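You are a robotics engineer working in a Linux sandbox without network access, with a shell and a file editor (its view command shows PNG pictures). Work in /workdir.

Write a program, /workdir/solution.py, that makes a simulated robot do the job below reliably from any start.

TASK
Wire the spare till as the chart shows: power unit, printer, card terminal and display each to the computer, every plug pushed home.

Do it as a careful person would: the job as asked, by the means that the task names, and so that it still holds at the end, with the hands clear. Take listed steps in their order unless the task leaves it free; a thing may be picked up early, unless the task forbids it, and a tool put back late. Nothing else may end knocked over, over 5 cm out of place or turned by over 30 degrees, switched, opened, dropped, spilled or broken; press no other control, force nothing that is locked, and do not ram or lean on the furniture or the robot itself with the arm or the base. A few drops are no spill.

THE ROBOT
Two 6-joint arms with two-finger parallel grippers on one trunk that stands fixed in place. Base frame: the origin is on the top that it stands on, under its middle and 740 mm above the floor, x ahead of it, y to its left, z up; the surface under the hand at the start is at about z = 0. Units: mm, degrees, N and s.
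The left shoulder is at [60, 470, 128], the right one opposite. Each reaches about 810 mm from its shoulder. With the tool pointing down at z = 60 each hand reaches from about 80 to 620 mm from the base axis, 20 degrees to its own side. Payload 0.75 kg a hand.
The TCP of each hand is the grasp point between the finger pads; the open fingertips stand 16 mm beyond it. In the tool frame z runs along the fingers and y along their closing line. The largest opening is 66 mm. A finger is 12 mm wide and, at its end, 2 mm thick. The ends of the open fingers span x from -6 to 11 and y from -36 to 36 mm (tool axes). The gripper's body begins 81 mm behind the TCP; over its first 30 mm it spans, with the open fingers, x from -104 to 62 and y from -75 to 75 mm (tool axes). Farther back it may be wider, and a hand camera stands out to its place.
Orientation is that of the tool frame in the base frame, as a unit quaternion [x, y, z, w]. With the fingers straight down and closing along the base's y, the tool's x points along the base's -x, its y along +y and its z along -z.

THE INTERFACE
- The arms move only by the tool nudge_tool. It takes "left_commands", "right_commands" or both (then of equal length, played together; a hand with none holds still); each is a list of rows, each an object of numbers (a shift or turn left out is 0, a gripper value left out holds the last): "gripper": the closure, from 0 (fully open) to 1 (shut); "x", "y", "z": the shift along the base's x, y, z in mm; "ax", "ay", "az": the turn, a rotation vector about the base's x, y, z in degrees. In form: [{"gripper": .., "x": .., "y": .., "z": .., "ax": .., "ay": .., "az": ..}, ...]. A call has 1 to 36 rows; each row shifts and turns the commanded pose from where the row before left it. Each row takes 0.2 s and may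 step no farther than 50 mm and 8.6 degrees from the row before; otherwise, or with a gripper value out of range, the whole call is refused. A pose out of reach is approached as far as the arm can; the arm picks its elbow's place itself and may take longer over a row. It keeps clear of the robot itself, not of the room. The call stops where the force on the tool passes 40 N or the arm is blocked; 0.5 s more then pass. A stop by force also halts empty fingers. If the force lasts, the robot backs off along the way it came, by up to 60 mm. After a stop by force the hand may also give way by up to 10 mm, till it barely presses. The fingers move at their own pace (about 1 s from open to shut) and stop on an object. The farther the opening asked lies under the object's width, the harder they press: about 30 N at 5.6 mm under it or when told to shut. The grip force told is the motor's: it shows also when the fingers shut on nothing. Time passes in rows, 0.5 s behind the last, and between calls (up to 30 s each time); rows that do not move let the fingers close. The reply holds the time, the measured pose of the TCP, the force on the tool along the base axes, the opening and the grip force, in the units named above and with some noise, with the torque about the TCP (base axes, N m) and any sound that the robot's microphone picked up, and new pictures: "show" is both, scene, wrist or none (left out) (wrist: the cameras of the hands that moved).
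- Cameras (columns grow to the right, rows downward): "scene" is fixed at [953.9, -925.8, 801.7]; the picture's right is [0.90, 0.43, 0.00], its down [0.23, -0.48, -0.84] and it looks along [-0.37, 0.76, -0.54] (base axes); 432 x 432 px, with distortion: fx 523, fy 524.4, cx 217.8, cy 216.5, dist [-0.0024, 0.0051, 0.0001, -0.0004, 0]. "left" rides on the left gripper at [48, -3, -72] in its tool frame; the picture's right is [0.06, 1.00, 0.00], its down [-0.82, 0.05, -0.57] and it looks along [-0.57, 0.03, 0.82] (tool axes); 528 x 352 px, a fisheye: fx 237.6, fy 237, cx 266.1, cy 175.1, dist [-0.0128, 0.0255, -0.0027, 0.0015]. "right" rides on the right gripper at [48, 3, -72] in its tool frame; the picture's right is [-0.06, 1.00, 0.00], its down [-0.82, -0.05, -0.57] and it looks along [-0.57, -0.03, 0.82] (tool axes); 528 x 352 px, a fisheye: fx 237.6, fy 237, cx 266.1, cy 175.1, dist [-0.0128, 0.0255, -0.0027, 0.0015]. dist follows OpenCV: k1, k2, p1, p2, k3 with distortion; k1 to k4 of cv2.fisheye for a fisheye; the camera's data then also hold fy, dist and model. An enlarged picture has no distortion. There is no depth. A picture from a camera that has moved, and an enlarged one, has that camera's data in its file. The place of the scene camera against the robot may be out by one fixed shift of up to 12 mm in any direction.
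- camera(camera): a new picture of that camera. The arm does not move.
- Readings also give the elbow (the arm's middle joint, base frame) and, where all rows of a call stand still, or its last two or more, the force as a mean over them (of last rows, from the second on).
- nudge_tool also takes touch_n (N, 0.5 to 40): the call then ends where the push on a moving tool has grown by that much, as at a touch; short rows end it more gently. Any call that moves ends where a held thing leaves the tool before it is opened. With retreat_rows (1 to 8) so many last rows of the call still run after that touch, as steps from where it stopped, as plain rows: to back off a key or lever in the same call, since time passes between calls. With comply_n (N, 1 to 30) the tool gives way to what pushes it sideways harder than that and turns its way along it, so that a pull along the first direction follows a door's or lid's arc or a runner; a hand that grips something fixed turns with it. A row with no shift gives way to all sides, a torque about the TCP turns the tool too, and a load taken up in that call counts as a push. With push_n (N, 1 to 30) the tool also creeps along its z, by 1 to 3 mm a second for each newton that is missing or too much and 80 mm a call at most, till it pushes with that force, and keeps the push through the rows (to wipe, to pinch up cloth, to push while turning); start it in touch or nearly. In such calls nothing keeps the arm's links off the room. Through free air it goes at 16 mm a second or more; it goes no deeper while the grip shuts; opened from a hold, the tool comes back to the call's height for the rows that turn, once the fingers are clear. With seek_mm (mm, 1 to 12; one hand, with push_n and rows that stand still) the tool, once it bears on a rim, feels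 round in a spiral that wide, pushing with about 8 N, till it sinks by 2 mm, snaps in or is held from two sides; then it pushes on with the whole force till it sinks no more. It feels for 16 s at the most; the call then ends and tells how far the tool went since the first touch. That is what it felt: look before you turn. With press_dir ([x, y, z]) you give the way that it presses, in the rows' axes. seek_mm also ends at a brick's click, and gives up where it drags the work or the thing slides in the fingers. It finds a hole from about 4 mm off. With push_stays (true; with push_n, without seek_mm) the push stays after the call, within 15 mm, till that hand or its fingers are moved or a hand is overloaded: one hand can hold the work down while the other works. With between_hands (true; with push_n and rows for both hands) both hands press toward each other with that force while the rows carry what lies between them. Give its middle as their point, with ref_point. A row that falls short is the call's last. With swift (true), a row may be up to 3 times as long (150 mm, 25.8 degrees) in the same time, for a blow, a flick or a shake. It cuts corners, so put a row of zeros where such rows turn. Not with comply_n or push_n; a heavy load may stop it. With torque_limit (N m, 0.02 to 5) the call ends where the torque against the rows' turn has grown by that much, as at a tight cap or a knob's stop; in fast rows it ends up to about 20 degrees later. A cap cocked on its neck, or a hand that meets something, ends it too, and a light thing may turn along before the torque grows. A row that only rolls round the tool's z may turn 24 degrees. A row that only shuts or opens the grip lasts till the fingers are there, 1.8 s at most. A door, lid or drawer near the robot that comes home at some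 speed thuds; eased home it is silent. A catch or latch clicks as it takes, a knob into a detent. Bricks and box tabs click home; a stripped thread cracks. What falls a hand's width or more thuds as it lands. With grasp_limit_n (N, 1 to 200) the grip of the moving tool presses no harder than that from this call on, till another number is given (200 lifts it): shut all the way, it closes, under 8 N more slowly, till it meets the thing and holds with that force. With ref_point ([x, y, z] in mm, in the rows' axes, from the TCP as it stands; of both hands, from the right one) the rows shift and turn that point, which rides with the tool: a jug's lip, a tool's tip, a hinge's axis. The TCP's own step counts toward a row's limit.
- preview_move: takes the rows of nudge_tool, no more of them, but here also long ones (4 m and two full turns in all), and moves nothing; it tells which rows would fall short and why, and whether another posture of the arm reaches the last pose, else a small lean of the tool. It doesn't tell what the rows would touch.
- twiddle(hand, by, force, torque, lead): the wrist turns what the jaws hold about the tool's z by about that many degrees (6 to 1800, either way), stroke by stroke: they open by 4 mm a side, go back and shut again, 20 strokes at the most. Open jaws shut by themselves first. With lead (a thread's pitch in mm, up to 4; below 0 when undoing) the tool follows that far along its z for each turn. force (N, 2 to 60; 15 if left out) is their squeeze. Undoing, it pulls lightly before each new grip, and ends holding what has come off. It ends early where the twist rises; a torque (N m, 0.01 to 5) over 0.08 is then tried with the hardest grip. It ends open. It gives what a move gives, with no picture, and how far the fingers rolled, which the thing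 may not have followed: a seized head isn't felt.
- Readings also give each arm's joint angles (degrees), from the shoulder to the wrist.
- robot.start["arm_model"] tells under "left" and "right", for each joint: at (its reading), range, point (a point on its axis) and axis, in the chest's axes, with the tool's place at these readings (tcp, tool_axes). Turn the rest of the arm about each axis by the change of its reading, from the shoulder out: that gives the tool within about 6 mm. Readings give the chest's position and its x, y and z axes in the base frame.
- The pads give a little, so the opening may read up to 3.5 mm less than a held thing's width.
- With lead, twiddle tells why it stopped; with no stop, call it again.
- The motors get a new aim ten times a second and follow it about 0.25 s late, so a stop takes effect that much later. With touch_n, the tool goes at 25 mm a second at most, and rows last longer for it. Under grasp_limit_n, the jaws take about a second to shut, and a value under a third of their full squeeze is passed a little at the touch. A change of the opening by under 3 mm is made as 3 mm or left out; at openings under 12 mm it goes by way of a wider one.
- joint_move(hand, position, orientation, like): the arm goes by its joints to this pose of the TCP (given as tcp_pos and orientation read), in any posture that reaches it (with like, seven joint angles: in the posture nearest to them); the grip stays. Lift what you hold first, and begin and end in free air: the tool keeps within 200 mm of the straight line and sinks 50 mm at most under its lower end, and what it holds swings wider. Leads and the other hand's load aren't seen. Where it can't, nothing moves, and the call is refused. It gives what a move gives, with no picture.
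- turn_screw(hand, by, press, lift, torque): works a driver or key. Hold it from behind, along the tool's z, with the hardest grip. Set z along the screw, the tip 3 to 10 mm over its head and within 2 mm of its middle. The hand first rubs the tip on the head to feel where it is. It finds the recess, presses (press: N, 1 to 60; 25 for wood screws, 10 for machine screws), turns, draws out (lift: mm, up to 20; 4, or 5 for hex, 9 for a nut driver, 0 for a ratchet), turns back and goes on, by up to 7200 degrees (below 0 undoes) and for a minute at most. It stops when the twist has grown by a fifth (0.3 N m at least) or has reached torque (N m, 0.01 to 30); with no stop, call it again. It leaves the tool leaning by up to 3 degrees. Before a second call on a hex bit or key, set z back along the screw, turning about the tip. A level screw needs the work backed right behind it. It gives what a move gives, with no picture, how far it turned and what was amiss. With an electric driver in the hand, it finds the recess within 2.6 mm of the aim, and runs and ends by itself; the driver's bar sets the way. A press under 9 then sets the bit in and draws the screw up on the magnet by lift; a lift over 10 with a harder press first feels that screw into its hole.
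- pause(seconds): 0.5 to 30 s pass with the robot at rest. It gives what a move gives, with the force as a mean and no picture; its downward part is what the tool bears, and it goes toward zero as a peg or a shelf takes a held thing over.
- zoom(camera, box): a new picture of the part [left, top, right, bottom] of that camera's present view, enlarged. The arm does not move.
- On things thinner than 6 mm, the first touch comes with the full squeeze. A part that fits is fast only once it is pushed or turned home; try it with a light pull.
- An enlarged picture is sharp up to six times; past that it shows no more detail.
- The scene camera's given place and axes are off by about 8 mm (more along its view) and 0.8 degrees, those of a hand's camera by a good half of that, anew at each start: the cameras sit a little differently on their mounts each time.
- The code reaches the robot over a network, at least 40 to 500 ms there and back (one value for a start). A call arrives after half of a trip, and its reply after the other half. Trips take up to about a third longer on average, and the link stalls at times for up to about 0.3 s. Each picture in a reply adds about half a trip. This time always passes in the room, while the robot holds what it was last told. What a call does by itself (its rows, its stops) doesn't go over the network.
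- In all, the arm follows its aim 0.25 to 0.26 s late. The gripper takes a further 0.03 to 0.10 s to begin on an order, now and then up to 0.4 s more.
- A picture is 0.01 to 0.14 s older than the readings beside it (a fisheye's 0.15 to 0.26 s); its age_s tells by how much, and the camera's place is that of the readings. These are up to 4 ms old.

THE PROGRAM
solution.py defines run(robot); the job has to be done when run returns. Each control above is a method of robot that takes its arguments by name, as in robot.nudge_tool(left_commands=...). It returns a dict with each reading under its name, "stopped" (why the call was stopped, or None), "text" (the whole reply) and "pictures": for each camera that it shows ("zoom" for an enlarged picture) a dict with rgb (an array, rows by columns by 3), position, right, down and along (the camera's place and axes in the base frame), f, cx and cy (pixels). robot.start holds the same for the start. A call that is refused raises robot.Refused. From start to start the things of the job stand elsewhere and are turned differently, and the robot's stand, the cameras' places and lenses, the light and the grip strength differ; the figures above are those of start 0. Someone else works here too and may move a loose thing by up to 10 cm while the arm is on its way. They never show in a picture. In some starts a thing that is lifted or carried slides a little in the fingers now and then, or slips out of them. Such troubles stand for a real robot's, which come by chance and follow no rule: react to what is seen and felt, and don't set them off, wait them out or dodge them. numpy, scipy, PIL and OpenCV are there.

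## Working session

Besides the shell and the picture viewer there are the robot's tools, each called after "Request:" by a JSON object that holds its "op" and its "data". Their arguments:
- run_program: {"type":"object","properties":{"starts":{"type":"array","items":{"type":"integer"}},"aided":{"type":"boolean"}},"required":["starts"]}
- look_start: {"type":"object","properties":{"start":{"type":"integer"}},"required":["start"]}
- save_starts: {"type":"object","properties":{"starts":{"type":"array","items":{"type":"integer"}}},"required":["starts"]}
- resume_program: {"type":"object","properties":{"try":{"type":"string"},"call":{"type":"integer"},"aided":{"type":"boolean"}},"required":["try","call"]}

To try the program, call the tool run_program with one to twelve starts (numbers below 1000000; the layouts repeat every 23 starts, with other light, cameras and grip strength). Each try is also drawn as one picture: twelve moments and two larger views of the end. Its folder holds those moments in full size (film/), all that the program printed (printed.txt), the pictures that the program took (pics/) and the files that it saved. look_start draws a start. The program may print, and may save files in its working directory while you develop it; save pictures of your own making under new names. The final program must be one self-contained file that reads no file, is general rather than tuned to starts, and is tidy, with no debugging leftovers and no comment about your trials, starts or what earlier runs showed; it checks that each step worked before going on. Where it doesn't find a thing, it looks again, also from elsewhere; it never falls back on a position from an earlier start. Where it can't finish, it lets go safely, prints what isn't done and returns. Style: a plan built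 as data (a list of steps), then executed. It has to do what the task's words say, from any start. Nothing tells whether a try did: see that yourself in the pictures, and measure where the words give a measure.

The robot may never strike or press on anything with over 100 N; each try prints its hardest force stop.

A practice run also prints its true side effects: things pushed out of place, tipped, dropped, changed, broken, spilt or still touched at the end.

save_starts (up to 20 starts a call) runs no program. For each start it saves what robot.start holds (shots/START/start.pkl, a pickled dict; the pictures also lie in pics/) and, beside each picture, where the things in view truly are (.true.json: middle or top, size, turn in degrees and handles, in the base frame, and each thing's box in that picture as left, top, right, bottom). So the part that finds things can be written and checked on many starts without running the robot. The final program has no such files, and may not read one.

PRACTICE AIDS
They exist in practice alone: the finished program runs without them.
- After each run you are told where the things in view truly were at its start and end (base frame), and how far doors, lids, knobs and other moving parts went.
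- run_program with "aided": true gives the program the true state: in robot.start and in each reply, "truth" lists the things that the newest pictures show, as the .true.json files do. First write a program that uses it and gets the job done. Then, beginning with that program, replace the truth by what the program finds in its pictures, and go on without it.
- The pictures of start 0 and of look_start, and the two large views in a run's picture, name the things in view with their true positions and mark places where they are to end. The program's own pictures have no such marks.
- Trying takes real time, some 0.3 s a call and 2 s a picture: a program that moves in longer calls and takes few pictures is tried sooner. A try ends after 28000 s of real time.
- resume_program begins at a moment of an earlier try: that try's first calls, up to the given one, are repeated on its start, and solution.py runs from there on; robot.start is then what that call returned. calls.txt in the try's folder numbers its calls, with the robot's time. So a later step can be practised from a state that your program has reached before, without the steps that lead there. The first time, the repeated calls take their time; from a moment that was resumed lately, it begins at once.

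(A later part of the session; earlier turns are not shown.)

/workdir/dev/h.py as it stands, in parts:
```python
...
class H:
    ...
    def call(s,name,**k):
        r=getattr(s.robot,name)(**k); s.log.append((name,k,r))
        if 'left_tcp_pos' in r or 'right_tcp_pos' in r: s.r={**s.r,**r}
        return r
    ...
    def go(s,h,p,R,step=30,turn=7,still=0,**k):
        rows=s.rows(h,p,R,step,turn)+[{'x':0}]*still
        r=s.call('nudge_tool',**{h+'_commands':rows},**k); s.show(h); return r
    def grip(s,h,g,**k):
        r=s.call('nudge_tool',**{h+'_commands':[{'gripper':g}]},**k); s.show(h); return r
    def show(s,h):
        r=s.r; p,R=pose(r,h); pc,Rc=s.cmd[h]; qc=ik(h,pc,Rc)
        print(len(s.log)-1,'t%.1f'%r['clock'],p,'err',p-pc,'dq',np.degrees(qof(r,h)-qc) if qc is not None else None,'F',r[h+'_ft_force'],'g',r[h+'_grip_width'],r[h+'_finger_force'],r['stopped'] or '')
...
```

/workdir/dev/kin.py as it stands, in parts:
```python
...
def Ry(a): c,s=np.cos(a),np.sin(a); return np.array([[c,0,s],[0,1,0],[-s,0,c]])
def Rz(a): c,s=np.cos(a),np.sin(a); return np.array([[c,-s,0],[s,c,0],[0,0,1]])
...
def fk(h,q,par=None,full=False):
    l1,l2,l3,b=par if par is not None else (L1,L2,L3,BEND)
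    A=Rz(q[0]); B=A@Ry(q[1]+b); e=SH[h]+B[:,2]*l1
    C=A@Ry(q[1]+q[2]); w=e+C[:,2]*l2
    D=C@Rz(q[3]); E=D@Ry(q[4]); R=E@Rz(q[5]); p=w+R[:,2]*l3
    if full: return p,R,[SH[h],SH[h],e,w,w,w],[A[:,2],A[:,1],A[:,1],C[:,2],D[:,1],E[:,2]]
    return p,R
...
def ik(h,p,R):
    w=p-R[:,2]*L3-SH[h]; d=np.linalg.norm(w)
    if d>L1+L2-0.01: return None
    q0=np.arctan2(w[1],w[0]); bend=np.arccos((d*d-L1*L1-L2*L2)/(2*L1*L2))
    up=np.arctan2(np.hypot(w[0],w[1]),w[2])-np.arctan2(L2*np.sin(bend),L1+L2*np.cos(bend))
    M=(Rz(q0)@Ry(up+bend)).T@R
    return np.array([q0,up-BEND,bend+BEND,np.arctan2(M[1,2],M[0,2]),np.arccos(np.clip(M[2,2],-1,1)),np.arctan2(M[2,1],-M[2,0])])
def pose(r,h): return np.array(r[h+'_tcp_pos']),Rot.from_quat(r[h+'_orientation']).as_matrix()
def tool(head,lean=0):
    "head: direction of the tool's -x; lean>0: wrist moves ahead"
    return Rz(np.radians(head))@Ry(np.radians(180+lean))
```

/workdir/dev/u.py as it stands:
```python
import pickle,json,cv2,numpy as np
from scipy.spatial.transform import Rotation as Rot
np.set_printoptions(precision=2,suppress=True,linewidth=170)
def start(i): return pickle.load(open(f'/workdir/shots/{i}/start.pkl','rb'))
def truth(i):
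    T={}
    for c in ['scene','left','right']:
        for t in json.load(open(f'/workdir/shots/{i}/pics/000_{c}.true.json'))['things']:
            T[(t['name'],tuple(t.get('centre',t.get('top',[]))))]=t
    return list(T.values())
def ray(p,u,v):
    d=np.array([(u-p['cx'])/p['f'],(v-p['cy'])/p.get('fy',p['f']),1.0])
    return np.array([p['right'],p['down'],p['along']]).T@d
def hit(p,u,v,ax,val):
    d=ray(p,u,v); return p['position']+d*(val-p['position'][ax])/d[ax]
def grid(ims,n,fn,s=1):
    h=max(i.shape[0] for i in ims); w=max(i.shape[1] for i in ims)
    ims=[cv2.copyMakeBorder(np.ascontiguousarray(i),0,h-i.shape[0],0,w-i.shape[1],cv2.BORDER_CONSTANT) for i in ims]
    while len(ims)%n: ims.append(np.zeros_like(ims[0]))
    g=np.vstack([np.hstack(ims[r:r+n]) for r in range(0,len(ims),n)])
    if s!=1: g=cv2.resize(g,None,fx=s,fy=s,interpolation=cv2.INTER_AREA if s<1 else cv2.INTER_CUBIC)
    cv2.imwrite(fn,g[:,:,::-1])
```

```bash
cd /workdir && cat runs/006_start0/printed.txt | sed 's/  */ /g'; cd dev; python3 -c "
from u import *
L=pickle.load(open('../runs/006_start0/log.pkl','rb'))
ims=[p['rgb'] for n,k,r in L[1:] for p in r.get('pictures',{}).values()]
print([i.shape for i in ims])
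grid(ims,4,'../v/a.png')
for n,k,r in L:
  if n=='zoom': print(k,{a:b for a,b in r['pictures']['zoom'].items() if a in('along','f','cx','cy')})
"
```

```text
1 t2.6 [ 400.5 -399. 229.8] err [ 0.5 1. -0.2] dq [-0.13 0.58 -0.68 0.5 0.7 -0.03] F [6.2, 2.4, 2.1] g 66.0 0.0 
2 t5.8 [496.4 156.1 202.2] err [-3.6 1.1 2.2] dq [ 0.2 0.53 -1.54 -1. 1.71 -2. ] F [-2.9, 1.9, 0.7] g 66.0 0.1 
clock: 5.8
left_tcp_pos: [496.4, 156.1, 202.2]
left_orientation: [0.677, 0.736, -0.009, -0.005]
left_ft_force: [-2.9, 1.9, 0.7]
left_ft_torque: [-0.07, -0.06, 0.02]
left_grip_width: 66.0
left_finger_force: 0.1
left_joint angles: [35.4, 50.6, 0.0, 13.8, 1.0, 116.3, -49.4]
left_elbow: [280.0, 314.1, 272.1]
left hand out of reach, approached as far as the arm can: row 13 (row 13: the arm is stretched; short by 4.0 mm and 2.0 degrees)
right_tcp_pos: [400.3, -398.8, 229.8]
right_orientation: [0.0, 1.0, 0.004, -0.006]
right_ft_force: [6.6, 1.8, 1.9]
right_ft_torque: [-0.11, 0.19, -0.02]
right_grip_width: 66.0
right_finger_force: 0.1
right_joint angles: [11.5, -1.8, 0.0, 91.9, 0.6, 90.6, 11.5]
right_elbow: [108.9, -460.0, 430.0]
left joints allow a turn about the tool's z of: [120.0, -220.0]
chest position: [-0.0, -0.1, 128.1]
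chest axes: [[1.0, 0.0, 0.0], [0.0, 1.0, 0.0], [0.0, 0.0, 1.0]]
3 t6.8 [496.6 155.9 200.2] err [-3.4 0.9 0.2] dq [ 0.2 1.03 -2.14 -1. 2.11 -1.9 ] F [-1.8, 1.9, 0.3] g 66.0 0.0 
4 t7.6 [496.6 155.9 200.2] err [-3.4 0.9 0.2] dq [ 0.2 1.03 -2.14 -1. 2.11 -1.9 ] F [-2.2, 1.7, 0.2] g 66.0 0.0 
5 t9.2 [493.8 157.7 87.5] err [ -6.2 2.7 -12.5] dq [ 0.2 0.79 1.06 -1. 0.55 -1.5 ] F [8.8, -6.4, -0.6] g 66.0 0.1 
6 t10.2 [493.9 157.6 87.5] err [ -7.1 2.6 -12.5] dq [ 0.14 0.55 1.48 -1. 0.37 -1.56] F [2.9, -3.0, -2.4] g 66.0 0.1 
7 t11.0 [493.9 157.6 87.5] err [ -8.1 2.6 -12.5] dq [ 0.08 0.32 1.91 -1. 0.17 -1.52] F [-0.6, -0.1, -2.7] g 66.0 0.1 
8 t11.8 [495.3 157.8 90.7] err [-7.7 2.8 -9.3] dq [ 0.22 0.08 1.64 -1. 0.38 -1.38] F [-1.8, 2.5, -2.2] g 66.0 0.0 
9 t12.7 [496.9 157.7 93.5] err [-7.1 2.7 -6.5] dq [ 0.15 -0.16 1.48 -1. 0.49 -1.35] F [-4.5, 2.7, -3.0] g 66.0 0.2 
10 t13.6 [498.2 157.5 95.9] err [-6.8 2.5 -4.1] dq [ 0.19 -0.4 1.42 -1. 0.49 -1.41] F [-6.9, 3.9, -0.5] g 66.0 0.0 
11 t14.4 [499.7 157.1 100. ] err [-6.3 2.1 0. ] dq [ 0.13 -0.55 1.06 -1. 0.69 -1.37] F [-8.0, 6.2, -1.6] g 66.0 0.0 
12 t15.3 [499.7 157.2 100. ] err [-5.3 2.2 0. ] dq [ 0.19 -0.4 0.72 -1. 0.89 -1.31] F [2.4, -1.9, 0.8] g 66.0 0.1 
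13 t16.1 [499.7 157.2 100. ] err [-4.3 2.2 0. ] dq [ 0.25 -0.16 0.28 -1. 1.09 -1.25] F [3.1, -1.4, 2.0] g 66.0 0.0 
14 t17.0 [498.4 158.1 96.1] err [-4.6 3.1 -3.9] dq [ 0.32 0.08 0.64 -1. 0.98 -1.18] F [4.8, -3.7, 1.3] g 66.0 0.1 
15 t17.8 [497.3 158.8 93.3] err [-4.7 3.8 -6.7] dq [ 0.38 0.32 0.71 -1. 0.87 -1.12] F [6.3, -4.2, 1.5] g 66.0 0.1 
16 t18.7 [497.3 158.9 93.3] err [-3.7 3.9 -6.7] dq [ 0.44 0.55 0.28 -1. 1.07 -1.06] F [3.2, -2.5, 0.1] g 66.0 0.1 
17 t19.5 [496.3 159.5 91. ] err [-3.7 4.5 -9. ] dq [ 0.5 0.79 0.36 -1. 1.15 -1.1 ] F [9.7, -4.8, 1.0] g 66.0 0.0 
18 t20.4 [496.3 159.5 90.9] err [ -3.7 4.5 -10.1] dq [ 0.5 0.8 0.53 -1. 0.97 -1.1 ] F [9.0, -6.1, 0.4] g 66.0 0.1 
19 t21.2 [496.3 159.5 90.9] err [ -3.7 4.5 -11.1] dq [ 0.5 0.81 0.69 -1. 0.79 -1.1 ] F [8.3, -5.4, 0.5] g 66.0 0.1 
20 t22.1 [496. 159.8 91. ] err [ -4. 4.8 -12. ] dq [ 0.5 0.83 0.86 -1. 0.71 -1.1 ] F [2.4, -1.3, -1.3] g 66.0 0.0 
21 t22.9 [495.5 160. 91. ] err [ -4.5 5. -13. ] dq [ 0.5 0.84 1.03 -1. 0.63 -1.1 ] F [3.4, -2.2, -2.4] g 66.0 0.1 
22 t23.8 [495.3 160.2 91.9] err [ -4.7 5.2 -13.1] dq [ 0.5 0.85 1. -1. 0.75 -1.1 ] F [0.9, 0.5, -2.8] g 66.0 0.1 
23 t24.6 [495.1 160.4 91.9] err [ -4.9 5.4 -14.1] dq [ 0.5 0.86 1.17 -1. 0.57 -1.1 ] F [1.7, -1.7, -3.4] g 66.0 0.0 
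24 t25.5 [494.9 160.6 92. ] err [ -5.1 5.6 -15. ] dq [ 0.5 0.87 1.34 -1. 0.58 -1.1 ] F [1.3, -0.8, -3.8] g 66.0 0.0 
25 t26.3 [495.4 159.9 94.3] err [ -4.6 4.9 -13.7] dq [ 0.5 0.88 1.02 -1. 0.7 -1.2 ] F [0.5, 0.1, -3.4] g 66.0 0.0 
26 t27.1 [495.4 159.9 94.3] err [ -4.6 4.9 -12.7] dq [ 0.5 0.87 0.84 -1. 0.88 -1.2 ] F [3.4, -2.3, -0.6] g 66.0 0.1 
27 t28.0 [495.4 159.8 94.5] err [ -4.6 4.8 -11.5] dq [ 0.5 0.86 0.67 -1. 1.07 -1.2 ] F [0.0, 0.8, -3.0] g 66.0 0.0 
28 t28.9 [495.7 159.6 94.5] err [ -4.3 4.6 -10.5] dq [ 0.5 0.85 0.5 -1. 1.15 -1.2 ] F [7.5, -4.4, -1.0] g 66.0 0.1 
29 t29.7 [496. 159.5 94.5] err [-4. 4.5 -9.5] dq [ 0.5 0.84 0.33 -1. 1.23 -1.2 ] F [6.5, -4.3, 0.2] g 66.0 0.1 
30 t30.5 [496.3 159.2 93.5] err [-3.7 4.2 -9.5] dq [ 0.5 0.83 0.36 -1. 1.11 -1.2 ] F [9.6, -5.5, 1.0] g 66.0 0.0 
31 t31.4 [496.5 159.1 93.2] err [-3.5 4.1 -8.8] dq [ 0.5 0.81 0.29 -1. 1.09 -1.2 ] F [8.2, -5.4, 0.2] g 66.0 0.1 
32 t32.2 [495.8 159.4 91.2] err [-4.2 4.4 -9.8] dq [ 0.5 0.8 0.53 -1. 1.07 -1.2 ] F [7.6, -4.7, 0.3] g 66.0 0.1 
33 t33.1 [496.1 159.3 90.2] err [-3.9 4.3 -9.8] dq [ 0.5 0.79 0.56 -1. 0.95 -1.2 ] F [8.7, -6.2, 1.4] g 66.0 0.0 
34 t33.9 [495.9 159.5 89.6] err [ -4.1 3.5 -10.4] dq [ 0.41 0.95 0.36 -1. 1.09 -1.29] F [8.4, -7.4, 0.5] g 66.0 0.0 
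35 t34.8 [495.9 159.5 89.6] err [ -4.1 2.5 -10.4] dq [ 0.33 1.12 0.07 -1. 1.22 -1.37] F [9.9, -5.4, 0.0] g 66.0 0.0 
36 t35.6 [494.5 160.2 86.7] err [ -5.5 2.2 -13.3] dq [ 0.24 1.28 0.37 -1. 1.05 -1.36] F [11.0, -7.2, -0.2] g 66.0 0.1 
37 t36.5 [493.7 161.2 86.5] err [ -6.3 2.2 -13.5] dq [ 0.15 1.14 0.58 -1. 0.98 -1.35] F [11.4, -7.5, 0.5] g 66.0 0.0 
38 t37.3 [494.5 162.2 87. ] err [ -5.5 2.2 -13. ] dq [ 0.27 1.2 0.29 -1. 1.11 -1.23] F [8.7, -6.5, -0.6] g 66.0 0.1 
39 t38.2 [494.5 163.1 86.9] err [ -5.5 2.1 -13.1] dq [ 0.18 1.26 0.21 -1. 1.13 -1.22] F [11.1, -8.3, 0.6] g 66.0 0.1 
40 t39.0 [494.5 163.2 86.6] err [ -5.5 3.2 -13.4] dq [ 0.27 1.1 0.59 -1. 0.91 -1.13] F [11.2, -7.1, 0.0] g 66.0 0.1 
41 t39.9 [494.5 163.2 86.6] err [ -5.5 4.2 -13.4] dq [ 0.35 0.94 0.88 -1. 0.88 -1.15] F [1.3, 0.2, -3.3] g 66.0 0.0 
42 t40.7 [494.5 163.2 86.6] err [ -5.5 5.2 -13.4] dq [ 0.44 0.78 1.17 -1. 0.75 -1.06] F [0.7, -0.7, -3.2] g 66.0 0.0 
43 t41.6 [495. 162.6 88.7] err [ -5. 5.6 -11.3] dq [ 0.53 0.72 1.07 -1. 0.82 -0.97] F [-1.2, 0.8, -2.8] g 66.0 0.0 
44 t42.4 [495.6 161.8 90.2] err [-4.4 5.8 -9.8] dq [ 0.61 0.55 0.96 -1. 0.79 -0.99] F [-1.0, 2.5, -2.6] g 66.0 0.0 
45 t43.3 [494.9 160.7 90.7] err [-5.1 5.7 -9.3] dq [ 0.6 0.39 1.26 -1. 0.65 -1.1 ] F [-2.2, 1.2, -3.2] g 66.0 0.0 
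46 t46.9 [495.5 160.4 91.7] err [-4.5 5.4 -8.3] dq [ 0.6 0.39 0.96 -1. 0.75 -1.1 ] F [-2.3, 2.9, -2.4] g 66.0 0.1 
47 t48.0 [500.1 157.3 48.2] err [-3.9 5.3 3.2] dq [ 0.61 -1.01 1.21 -1. 0.6 -1.09] F [0.1, 0.2, 1.5] g 66.0 0.1 
49 t51.7 [483.1 178.1 48.7] err [ -6.9 2.1 -11.3] dq [-0.34 1.97 -1.2 0.2 2.83 -2.24] F [8.5, -6.8, -1.3] g 66.0 0.1 
51 t53.5 [483.1 178.8 48.4] err [ -6.9 2.8 -11.6] dq [-0.24 1.87 -1. 0.3 2.73 -1.74] F [4.2, -2.0, -2.2] g 16.7 0.0 
53 t54.8 [483.1 178.8 48.4] err [ -6.9 2.8 -11.6] dq [-0.24 1.87 -1. 0.3 2.73 -1.94] F [5.3, -4.2, -2.1] g 0.0 23.2 
{'stopped': None, 'text': 'left hand would fall short: row 1 (row 1: the arm is stretched; short by 219.0 mm and 0.0 degrees; no clear posture reaches the last pose from here)', 'left hand would fall short': 'row 1 (row 1: the arm is stretched; short by 219.0 mm and 0.0 degrees; no clear posture reaches the last pose from here)', 'truth': [{'name': 'red lead', 'centre': [473.0, 280.0, 3.0], 'corners': [[503.0, 175.0, 6.0], [482.0, 370.0, 2.0], [454.0, 369.0, 2.0], [455.0, 172.0, 6.0]], 'top_z': 6.0}, {'name': 'red plug', 'centre': [504.0, 152.0, 6.0], 'size': [16.0, 12.0, 50.0], 'yaw': -177.0, 'tilt': 90, 'foot_top_z': [0.0, 12.0]}, {'name': 'red plug', 'centre': [456.0, 149.0, 6.0], 'size': [16.0, 12.0, 50.0], 'yaw': -177.0, 'tilt': 90, 'foot_top_z': [0.0, 12.0]}, {'name': 'blue lead', 'centre': [555.0, 243.0, 3.0], 'corners': [[607.0, 146.0, 6.0], [545.0, 335.0, 2.0], [514.0, 327.0, 2.0], [561.0, 133.0, 6.0]], 'top_z': 6.0}, {'name': 'blue plug', 'centre': [614.0, 124.0, 6.0], 'size': [16.0, 12.0, 49.0], 'yaw': -164.0, 'tilt': 90, 'foot_top_z': [0.0, 12.0]}, {'name': 'blue plug', 'centre': [567.0, 111.0, 6.0], 'size': [16.0, 12.0, 49.0], 'yaw': -164.0, 'tilt': 90, 'foot_top_z': [0.0, 12.0]}, {'name':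 'yellow lead', 'centre': [526.0, -241.0, 3.0], 'corners': [[550.0, -331.0, 2.0], [535.0, -132.0, 6.0], [487.0, -138.0, 6.0], [519.0, -331.0, 2.0]], 'top_z': 6.0}, {'name': 'yellow plug', 'centre': [531.0, -108.0, 6.0], 'size': [16.0, 12.0, 53.0], 'yaw': 8.0, 'tilt': 90, 'foot_top_z': [0.0, 12.0]}, {'name': 'yellow plug', 'centre': [484.0, -114.0, 6.0], 'size': [16.0, 12.0, 53.0], 'yaw': 8.0, 'tilt': 90, 'foot_top_z': [0.0, 12.0]}, {'name': 'green lead', 'centre': [575.0, -120.0, 3.0], 'corners': [[615.0, -203.0, 2.0], [569.0, -11.0, 6.0], [522.0, -22.0, 6.0], [585.0, -212.0, 2.0]], 'top_z': 6.0}, {'name': 'green plug', 'centre': [563.0, 11.0, 6.0], 'size': [21.0, 12.0, 49.0], 'yaw': 13.0, 'tilt': 90, 'foot_top_z': [0.0, 12.0]}, {'name': 'green plug', 'centre': [517.0, 0.0, 6.0], 'size': [21.0, 12.0, 49.0], 'yaw': 13.0, 'tilt': 90, 'foot_top_z': [0.0, 12.0]}, {'name': 'wiring chart', 'centre': [169.0, -50.0, 210.0], 'size': [430.0, 120.0, 420.0], 'yaw': 86.0, 'tilt': 0, 'foot_top_z': [0.0, 420.0]}], 'pictures': {}}
 
[(352, 528, 3), (352, 528, 3), (352, 528, 3), (528, 528, 3), (352, 528, 3), (528, 528, 3), (352, 528, 3), (528, 528, 3), (352, 528, 3), (528, 528, 3), (528, 528, 3), (528, 528, 3), (432, 432, 3)]
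{'camera': 'left', 'box': [166, 75, 366, 275]} {'along': array([ 0.07, -0.57, -0.82]), 'f': 549.0, 'cx': 264.1, 'cy': 264.1}
{'camera': 'left', 'box': [166, 25, 366, 225]} {'along': array([-0.61, -0.02, -0.79]), 'f': 501.9, 'cx': 264.1, 'cy': 405.3}
{'camera': 'left', 'box': [166, 75, 366, 275]} {'along': array([-0.61, -0.02, -0.79]), 'f': 549.0, 'cx': 264.1, 'cy': 264.1}
{'camera': 'left', 'box': [166, 75, 366, 275]} {'along': array([-0.61, -0.02, -0.79]), 'f': 549.0, 'cx': 264.1, 'cy': 264.1}
{'camera': 'left', 'box': [0, 0, 528, 352]} {'along': array([-0.61, -0.02, -0.79]), 'f': 123.1, 'cx': 263.8, 'cy': 263.8}
{'camera': 'left', 'box': [300, 0, 500, 100]} {'along': array([-0.61, -0.02, -0.79]), 'f': 264.6, 'cx': -39.6, 'cy': 567.3}
{'camera': 'scene', 'box': [170, 110, 300, 240]} {'along': array([-0.37,  0.76, -0.54]), 'f': 1737.5, 'cx': 158.6, 'cy': 353.4}
```

View /workdir/v/a.png

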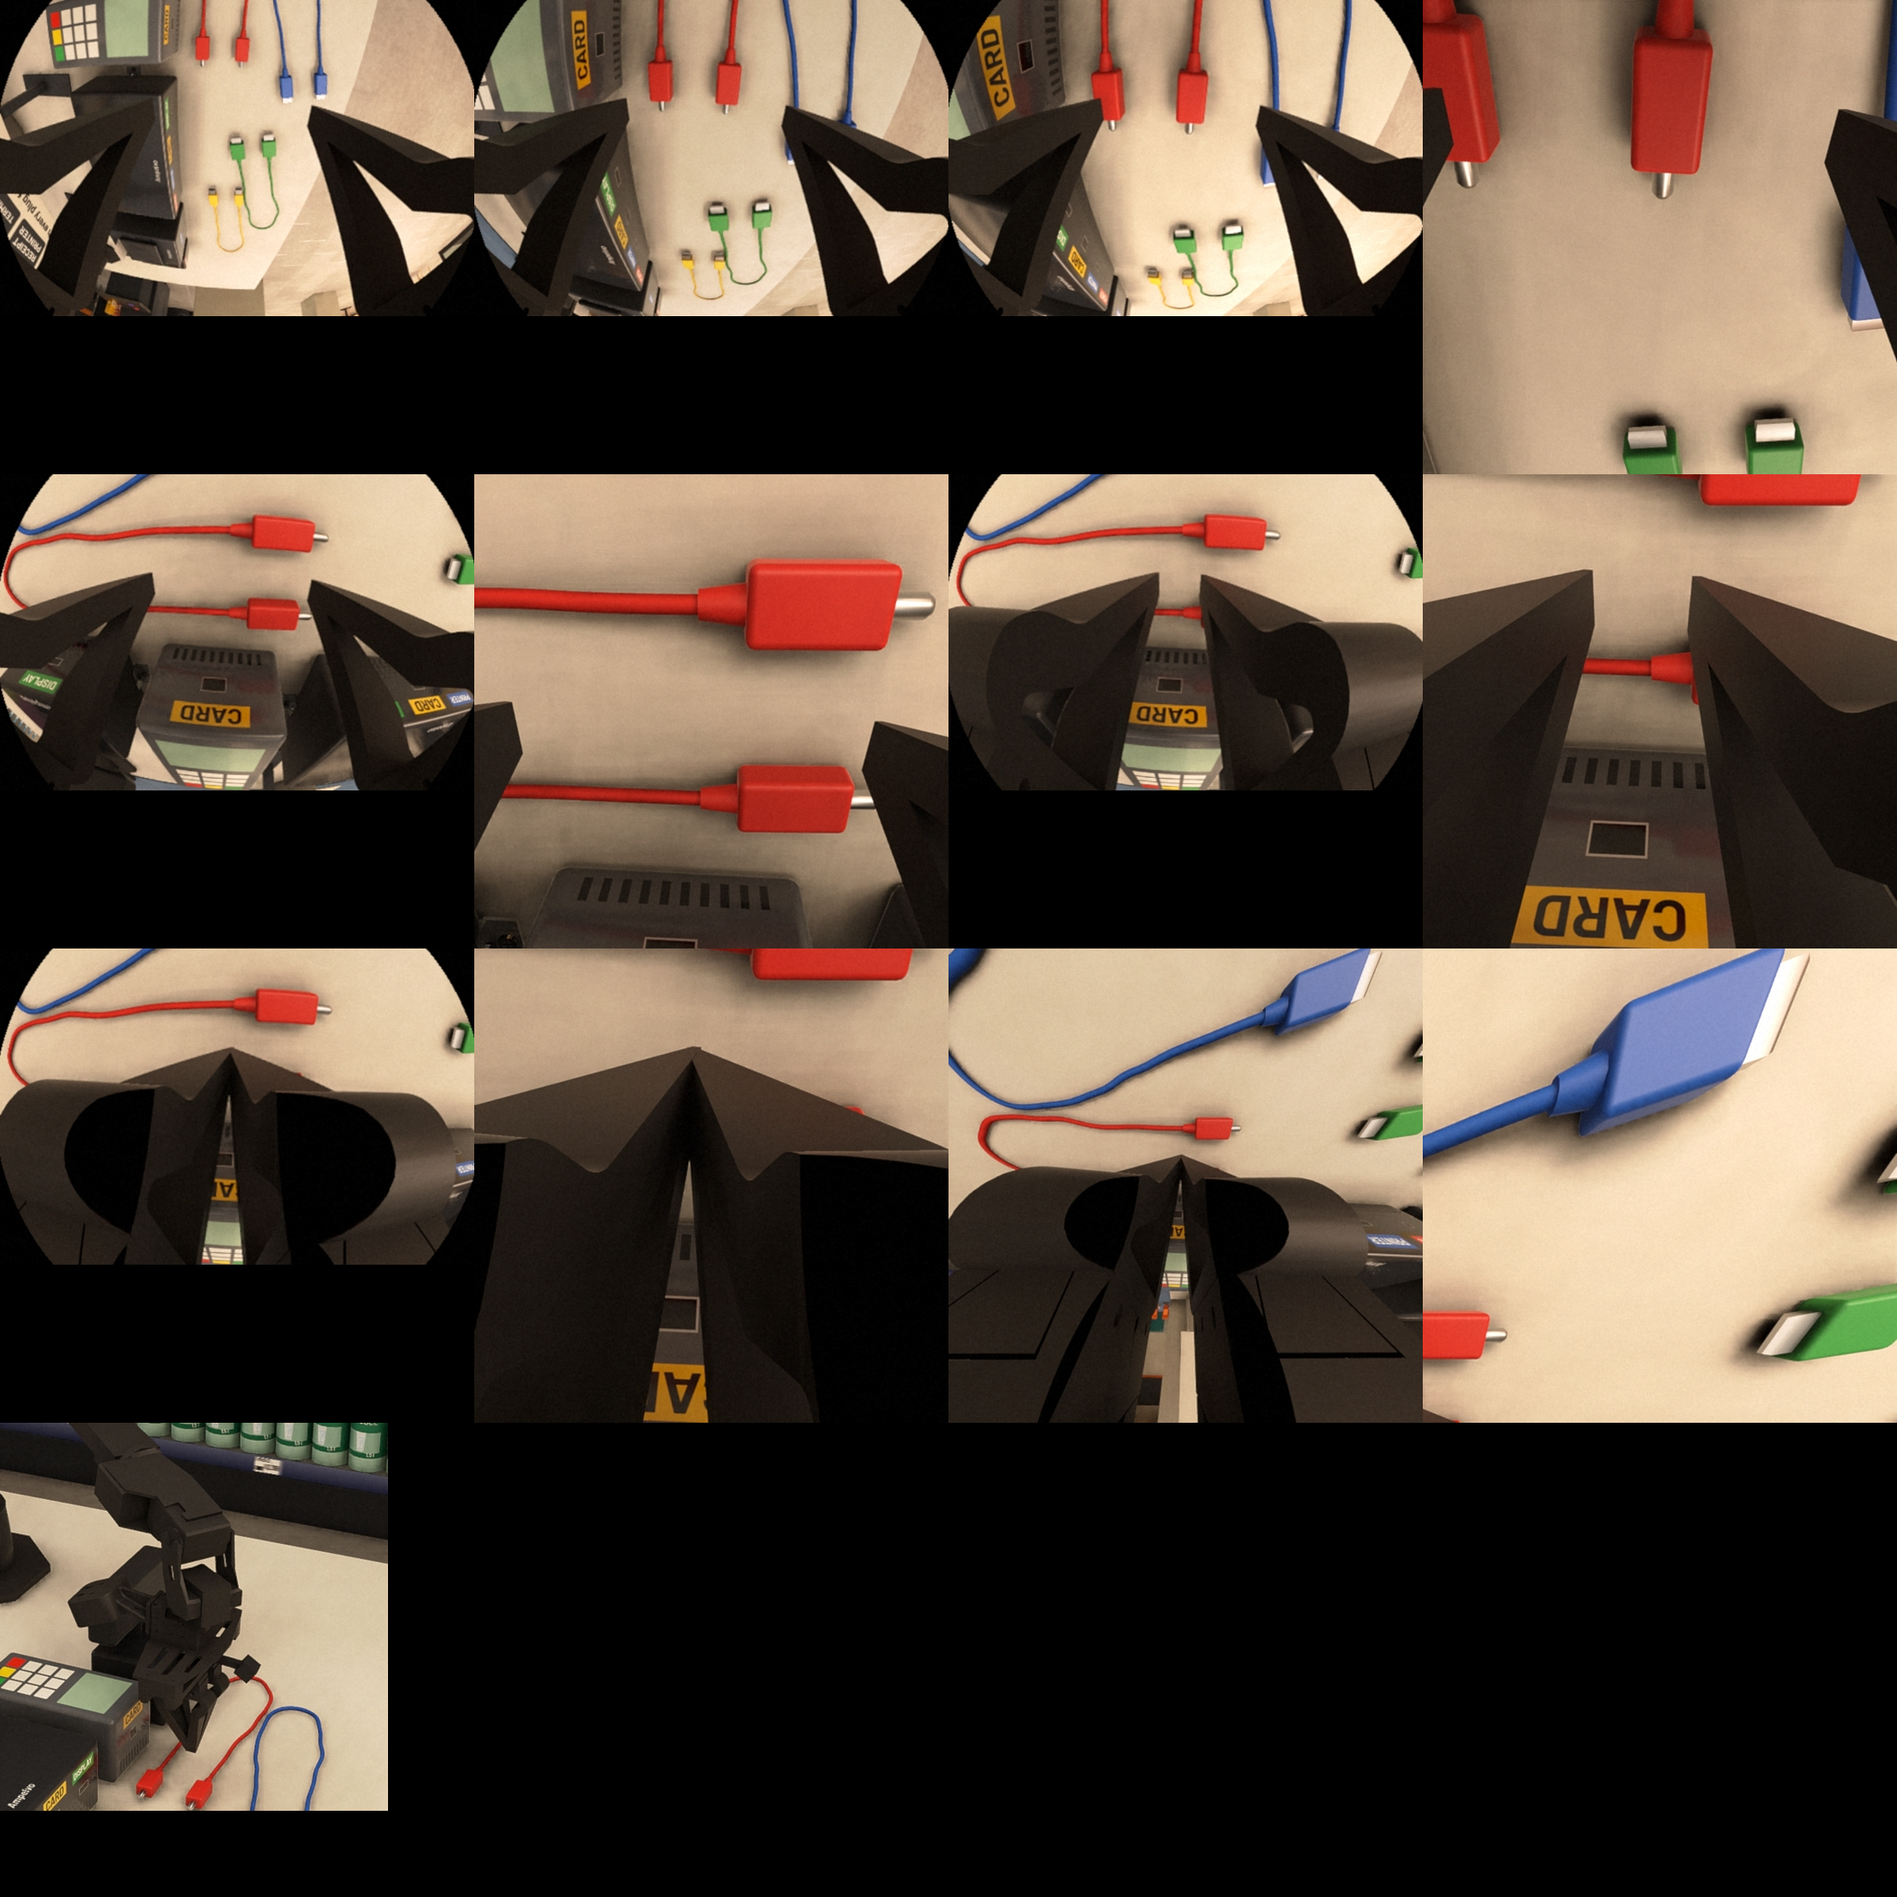

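```bash
cd /workdir && cat > solution.py <<'EOF'
import sys; sys.path.insert(0,'/workdir/dev')
from h import *
def zoom_at(s,P,half):
    p=s.log[0][2]['pictures']['scene']; c=np.array([p['right'],p['down'],p['along']])@(np.array(P)-p['position'])
    u,v=p['cx']+p['f']*c[0]/c[2],p['cy']+p['f']*c[1]/c[2]; r=half*p['f']/c[2]
    s.call('zoom',camera='scene',box=[float(x) for x in (u-r,v-r,u+r,v+r)])
@wrap
def run(s):
    L='left'
    P=np.array([450,200,170.])
    cam=s.log[0][2]['pictures']['scene']['position']; d=P+[0,0,80]-cam
    az=np.degrees(np.arctan2(d[1],d[0])); el=np.degrees(np.arctan2(-d[2],np.hypot(*d[:2])))
    s.go(L,[420,200,200],tool(0))
    B=Rz(np.radians(az))@Ry(np.radians(el))@Rz(-np.radians(az))
    for hd in (az-180,az-270):
        s.go(L,P,B@tool(hd)); zoom_at(s,P+B@[0,0,90],135); zoom_at(s,P+B@[0,0,40],80)
    s.grip(L,0.75)
    s.go(L,P,B@tool(az-360)); zoom_at(s,P+B@[0,0,90],135); zoom_at(s,P+B@[0,0,40],80)
    s.go(L,[470,200,100],tool(180))
    r=s.call('joint_move',hand=L,position=[470,200,100],orientation=list(Rot.from_matrix(tool(180)).as_quat())); s.show(L); print(r['text'])
    q=ik(L,*s.cmd[L]); s.qs=[]
    for j in range(6):
        for d in [0.15]*12+[-0.15]*18:
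            q[j]+=np.radians(d); s.go(L,*fk(L,q),still=0); s.log[-1][1]['q']=q.copy()
EOF
```

```text
(no output)
```

Request:
{"op": "run_program", "data": {"starts": [20], "aided": true}}

```text
start 20: the program ran to its end; ended at 4 s after 3 calls; force stops 0; side effects: none; picture: runs/007_start20/film.png
truly, at the start (base frame, mm): red lead middle [462.0, 139.0, 3.0]; red plug middle [508.0, 20.0, 6.0], turned -162.0 degrees; red plug middle [463.0, 5.0, 6.0], turned -162.0 degrees; blue lead middle [515.0, 24.0, 3.0]; blue plug middle [518.0, -108.0, 6.0], turned 171.0 degrees; blue plug middle [470.0, -100.0, 6.0], turned 171.0 degrees; yellow lead middle [458.0, -353.0, 3.0]; yellow plug middle [507.0, -236.0, 6.0], turned -25.0 degrees; yellow plug middle [463.0, -215.0, 6.0], turned -25.0 degrees; green lead middle [635.0, -311.0, 3.0]; green plug middle [621.0, -180.0, 6.0], turned 16.0 degrees; green plug middle [575.0, -193.0, 6.0], turned 16.0 degrees; wiring chart middle [83.0, -176.0, 210.0], turned 39.0 degrees
truly, at the end (base frame, mm): red lead middle [462.0, 139.0, 3.0]; red plug middle [508.0, 20.0, 6.0], turned -162.0 degrees; red plug middle [463.0, 5.0, 6.0], turned -162.0 degrees; blue lead middle [515.0, 24.0, 3.0]; blue plug middle [518.0, -108.0, 6.0], turned 171.0 degrees; blue plug middle [470.0, -100.0, 6.0], turned 171.0 degrees; yellow lead middle [458.0, -353.0, 3.0]; yellow plug middle [507.0, -236.0, 6.0], turned -25.0 degrees; yellow plug middle [463.0, -215.0, 6.0], turned -25.0 degrees; green lead middle [635.0, -311.0, 3.0]; green plug middle [621.0, -180.0, 6.0], turned 16.0 degrees; green plug middle [575.0, -193.0, 6.0], turned 16.0 degrees; wiring chart middle [83.0, -176.0, 210.0],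 turned 39.0 degrees
```

```bash
cd /workdir && cat runs/007_start20/printed.txt | sed 's/  */ /g' | tail -8
```

```text
 ~~~~~~~~~~~~^^
Refused: 458.12523268152796 is not a number from 0 to 432

 
```

```bash
cd /workdir && sed -i 's/P=np.array(\[450,200,170.\])/P=np.array([440,110,170.])/; s/box=\[float(x) for/box=[float(np.clip(x,0,432)) for/' solution.py
```

```text
(no output)
```

Request:
{"op": "run_program", "data": {"starts": [20], "aided": true}}

```text
start 20: the program ran to its end; ended at 205 s after 193 calls; force stops 0; side effects: none; picture: runs/008_start20/film.png
truly, at the start (base frame, mm): red lead middle [462.0, 139.0, 3.0]; red plug middle [508.0, 20.0, 6.0], turned -162.0 degrees; red plug middle [463.0, 5.0, 6.0], turned -162.0 degrees; blue lead middle [515.0, 24.0, 3.0]; blue plug middle [518.0, -108.0, 6.0], turned 171.0 degrees; blue plug middle [470.0, -100.0, 6.0], turned 171.0 degrees; yellow lead middle [458.0, -353.0, 3.0]; yellow plug middle [507.0, -236.0, 6.0], turned -25.0 degrees; yellow plug middle [463.0, -215.0, 6.0], turned -25.0 degrees; green lead middle [635.0, -311.0, 3.0]; green plug middle [621.0, -180.0, 6.0], turned 16.0 degrees; green plug middle [575.0, -193.0, 6.0], turned 16.0 degrees; wiring chart middle [83.0, -176.0, 210.0], turned 39.0 degrees
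truly, at the end (base frame, mm): red lead middle [462.0, 139.0, 3.0]; red plug middle [508.0, 20.0, 6.0], turned -162.0 degrees; red plug middle [463.0, 5.0, 6.0], turned -162.0 degrees; blue lead middle [515.0, 24.0, 3.0]; blue plug middle [518.0, -108.0, 6.0], turned 171.0 degrees; blue plug middle [470.0, -100.0, 6.0], turned 171.0 degrees; yellow lead middle [458.0, -353.0, 3.0]; yellow plug middle [507.0, -236.0, 6.0], turned -25.0 degrees; yellow plug middle [463.0, -215.0, 6.0], turned -25.0 degrees; green lead middle [635.0, -311.0, 3.0]; green plug middle [621.0, -180.0, 6.0], turned 16.0 degrees; green plug middle [575.0, -193.0, 6.0], turned 16.0 degrees; wiring chart middle [83.0, -176.0, 210.0], turned 39.0 degrees
```

```bash
cd /workdir && cat runs/008_start20/printed.txt | sed 's/  */ /g' | head -7; cd dev; python3 -c "
from u import *; from kin import *
L=pickle.load(open('../runs/008_start20/log.pkl','rb'))
ims=[];last=None
for n,k,r in L[1:]:
  if 'left_tcp_pos' in r: last=r
  if n=='zoom':
    p=r['pictures']['zoom']; im=(255*(p['rgb']/255.)**0.6).astype(np.uint8); im=cv2.resize(im,None,fx=1.4,fy=1.4)
    P,R=pose(last,'left'); C=np.array([p['right'],p['down'],p['along']]); z=(C@(P-p['position']))[2]; print(z/p['f']/1.4,'mm/px')
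    ims.append(im)
grid(ims[0::2]+ims[1::2],3,'../v/a.png')
D=[(k['q'],qof(r,'left'),jac('left',qof(r,'left')).T@np.r_[np.array(r['left_ft_force'])/1000,r['left_ft_torque']]) for n,k,r in L if 'q' in k]
np.set_printoptions(linewidth=250,precision=1)
for j in range(6):
  d=D[30*j:30*j+30]; q0=d[0][0][j]-np.radians(.15)
  print(j,'q  ',np.degrees([x[1][j]-q0 for x in d]))
  print(j,'tau',np.array([x[2][j] for x in d])*(1 if j in(1,2) else 10))
"
```

```text
1 t1.7 [421.1 200.2 196.8] err [ 1.1 0.2 -3.2] dq [ 0.17 0.87 -0.69 -0.3 0.82 0.07] F [7.5, -5.0, 2.8] g 66.0 0.1 
2 t3.3 [435.8 113. 169.6] err [-4.2 3. -0.4] dq [ 0.19 -0.72 1.06 -0.84 0.13 0.18] F [-6.1, 6.2, -2.2] g 66.0 0.1 
5 t7.8 [437.6 111.7 170.2] err [-2.4 1.7 0.2] dq [ 0.49 0.48 -1.14 -1.44 2.13 0.68] F [-5.8, 4.6, -1.4] g 66.0 0.1 
8 t10.4 [438. 111.5 170. ] err [-2. 1.5 0. ] dq [ 0.49 0.68 -1.44 -1.34 2.33 0.68] F [-6.4, 7.8, -3.6] g 16.3 0.0 
9 t13.8 [439.1 112.2 170.7] err [-0.9 2.2 0.7] dq [-0.01 1.28 -2.44 0.26 3.43 -0.12] F [-0.5, 0.4, 0.6] g 16.3 0.0 
12 t16.4 [470.7 201.5 105.6] err [0.7 1.5 5.6] dq [-0.03 0.55 -2.08 0.5 2.63 -0.03] F [0.0, -0.2, 1.5] g 16.3 0.2 
13 t17.5 [468.9 200.5 93.8] err [-1.1 0.5 -6.2] dq [-0.03 0.85 -0.18 0.2 0.43 -0.13] F [2.9, -1.1, 2.3] g 16.3 0.1 
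0.4510264835386209 mm/px
0.26632116623971386 mm/px
0.45034016705997465 mm/px
0.26591591153367405 mm/px
0.44977285023598484 mm/px
0.26558092349260165 mm/px
0 q   [-0.   0.1  0.2  0.3  0.5  0.7  0.8  1.   1.1  1.4  1.4  1.6  1.6  1.6  1.6  1.3  1.2  1.   0.8  0.7  0.5  0.4  0.2 -0.  -0.1 -0.3 -0.4 -0.5 -0.7 -0.8]
0 tau [ 1.6 -0.1 -1.8 -3.  -3.3 -1.  -0.2  2.7 -0.6  1.3 -2.1 -1.6 -2.   1.8  1.1  1.3  2.8  3.4 -0.9  2.9 -0.8  3.3 -0.4 -1.7  1.  -2.6  2.  -1.6 -0.9  4.3]
1 q   [0.8 0.8 0.9 0.9 0.9 1.3 1.4 1.4 1.5 2.  2.  2.1 2.1 2.1 2.1 2.1 2.1 2.1 2.1 2.1 2.1 2.1 2.1 2.1 2.1 1.7 1.7 1.6 1.2 1.2]
1 tau [-1.   0.  -0.1 -0.9 -1.1 -0.1 -0.6 -0.8 -1.5  0.6  0.3 -0.8  0.2  0.5 -0.1  0.6  0.6  0.2 -0.2  0.4  1.7  0.8  1.4  1.3  1.5  1.1  1.   0.9  0.4  1.1]
2 q   [ 0.4  0.5  0.7  0.7  1.   1.   1.3  1.3  1.8  1.8  2.   2.1  2.1  2.1  1.9  1.9  1.7  1.7  1.5  1.3  1.   0.9  0.9  0.7  0.6  0.3 -0.2 -0.3 -0.3 -0.3]
2 tau [-0.6 -2.2 -2.6 -2.  -2.4 -2.2 -2.5 -2.5 -2.6 -1.2 -2.4 -2.5 -0.9  0.3 -0.7  0.1  1.3 -0.5  1.   0.9  1.3  1.3 -1.   1.1  1.4  1.3  0.3  1.5 -0.7  0.8]
3 q   [ 0.   0.1  0.2  0.2  0.5  0.7  0.9  1.   1.   1.2  1.3  1.3  1.3  1.3  1.3  1.3  1.   1.   1.   0.8  0.7  0.5  0.5  0.2  0.2 -0.1 -0.1 -0.4 -0.4 -0.7]
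3 tau [-2.2 -0.9 -1.2 -1.  -0.4  0.8 -1.2  0.2  0.2 -0.1 -0.6  0.2 -0.8 -0.2 -1.6 -1.   0.   0.8  3.   0.2  1.7  0.2  0.3  1.5 -0.  -0.1  0.9  1.2 -0.3  2.1]
4 q   [ 0.2  0.2  0.2  0.2  0.2  0.7  0.7  0.7  1.2  1.2  1.2  1.4  1.5  1.5  1.6  1.3  1.3  1.3  1.   1.   0.7  0.7  0.3  0.3  0.3 -0.1 -0.1 -0.5 -0.5 -0.5]
4 tau [-12.1 -10.6 -11.1 -11.7 -20.2 -10.3 -10.3 -17.4  -4.8 -12.8 -13.5 -13.5  -3.1  -5.7  -5.5 -15.2   1.6  -0.1  -3.8  -6.4 -10.5  -5.4 -14.   -8.4  -1.4 -15.   -0.3 -13.  -12.4  -1.8]
5 q   [-0.   0.3  0.3  0.3  0.5  0.5  0.5  0.7  1.3  1.6  1.6  1.6  1.6  1.6  1.6  1.6  1.2  1.2  1.2  0.7  0.7  0.7  0.3  0.3  0.3 -0.2 -0.3 -0.4 -0.4 -0.4]
5 tau [-0.1 -0.1  0.1 -0.   0.1  0.1  0.  -0.1 -0.3 -0.1 -0.2  0.1 -0.1 -0.3 -0.3 -0.1 -0.2  0.3 -0.1 -0.2  0.2 -0.1  0.   0.1 -0.3 -0.  -0.   0.6  0.3  0.5]
```

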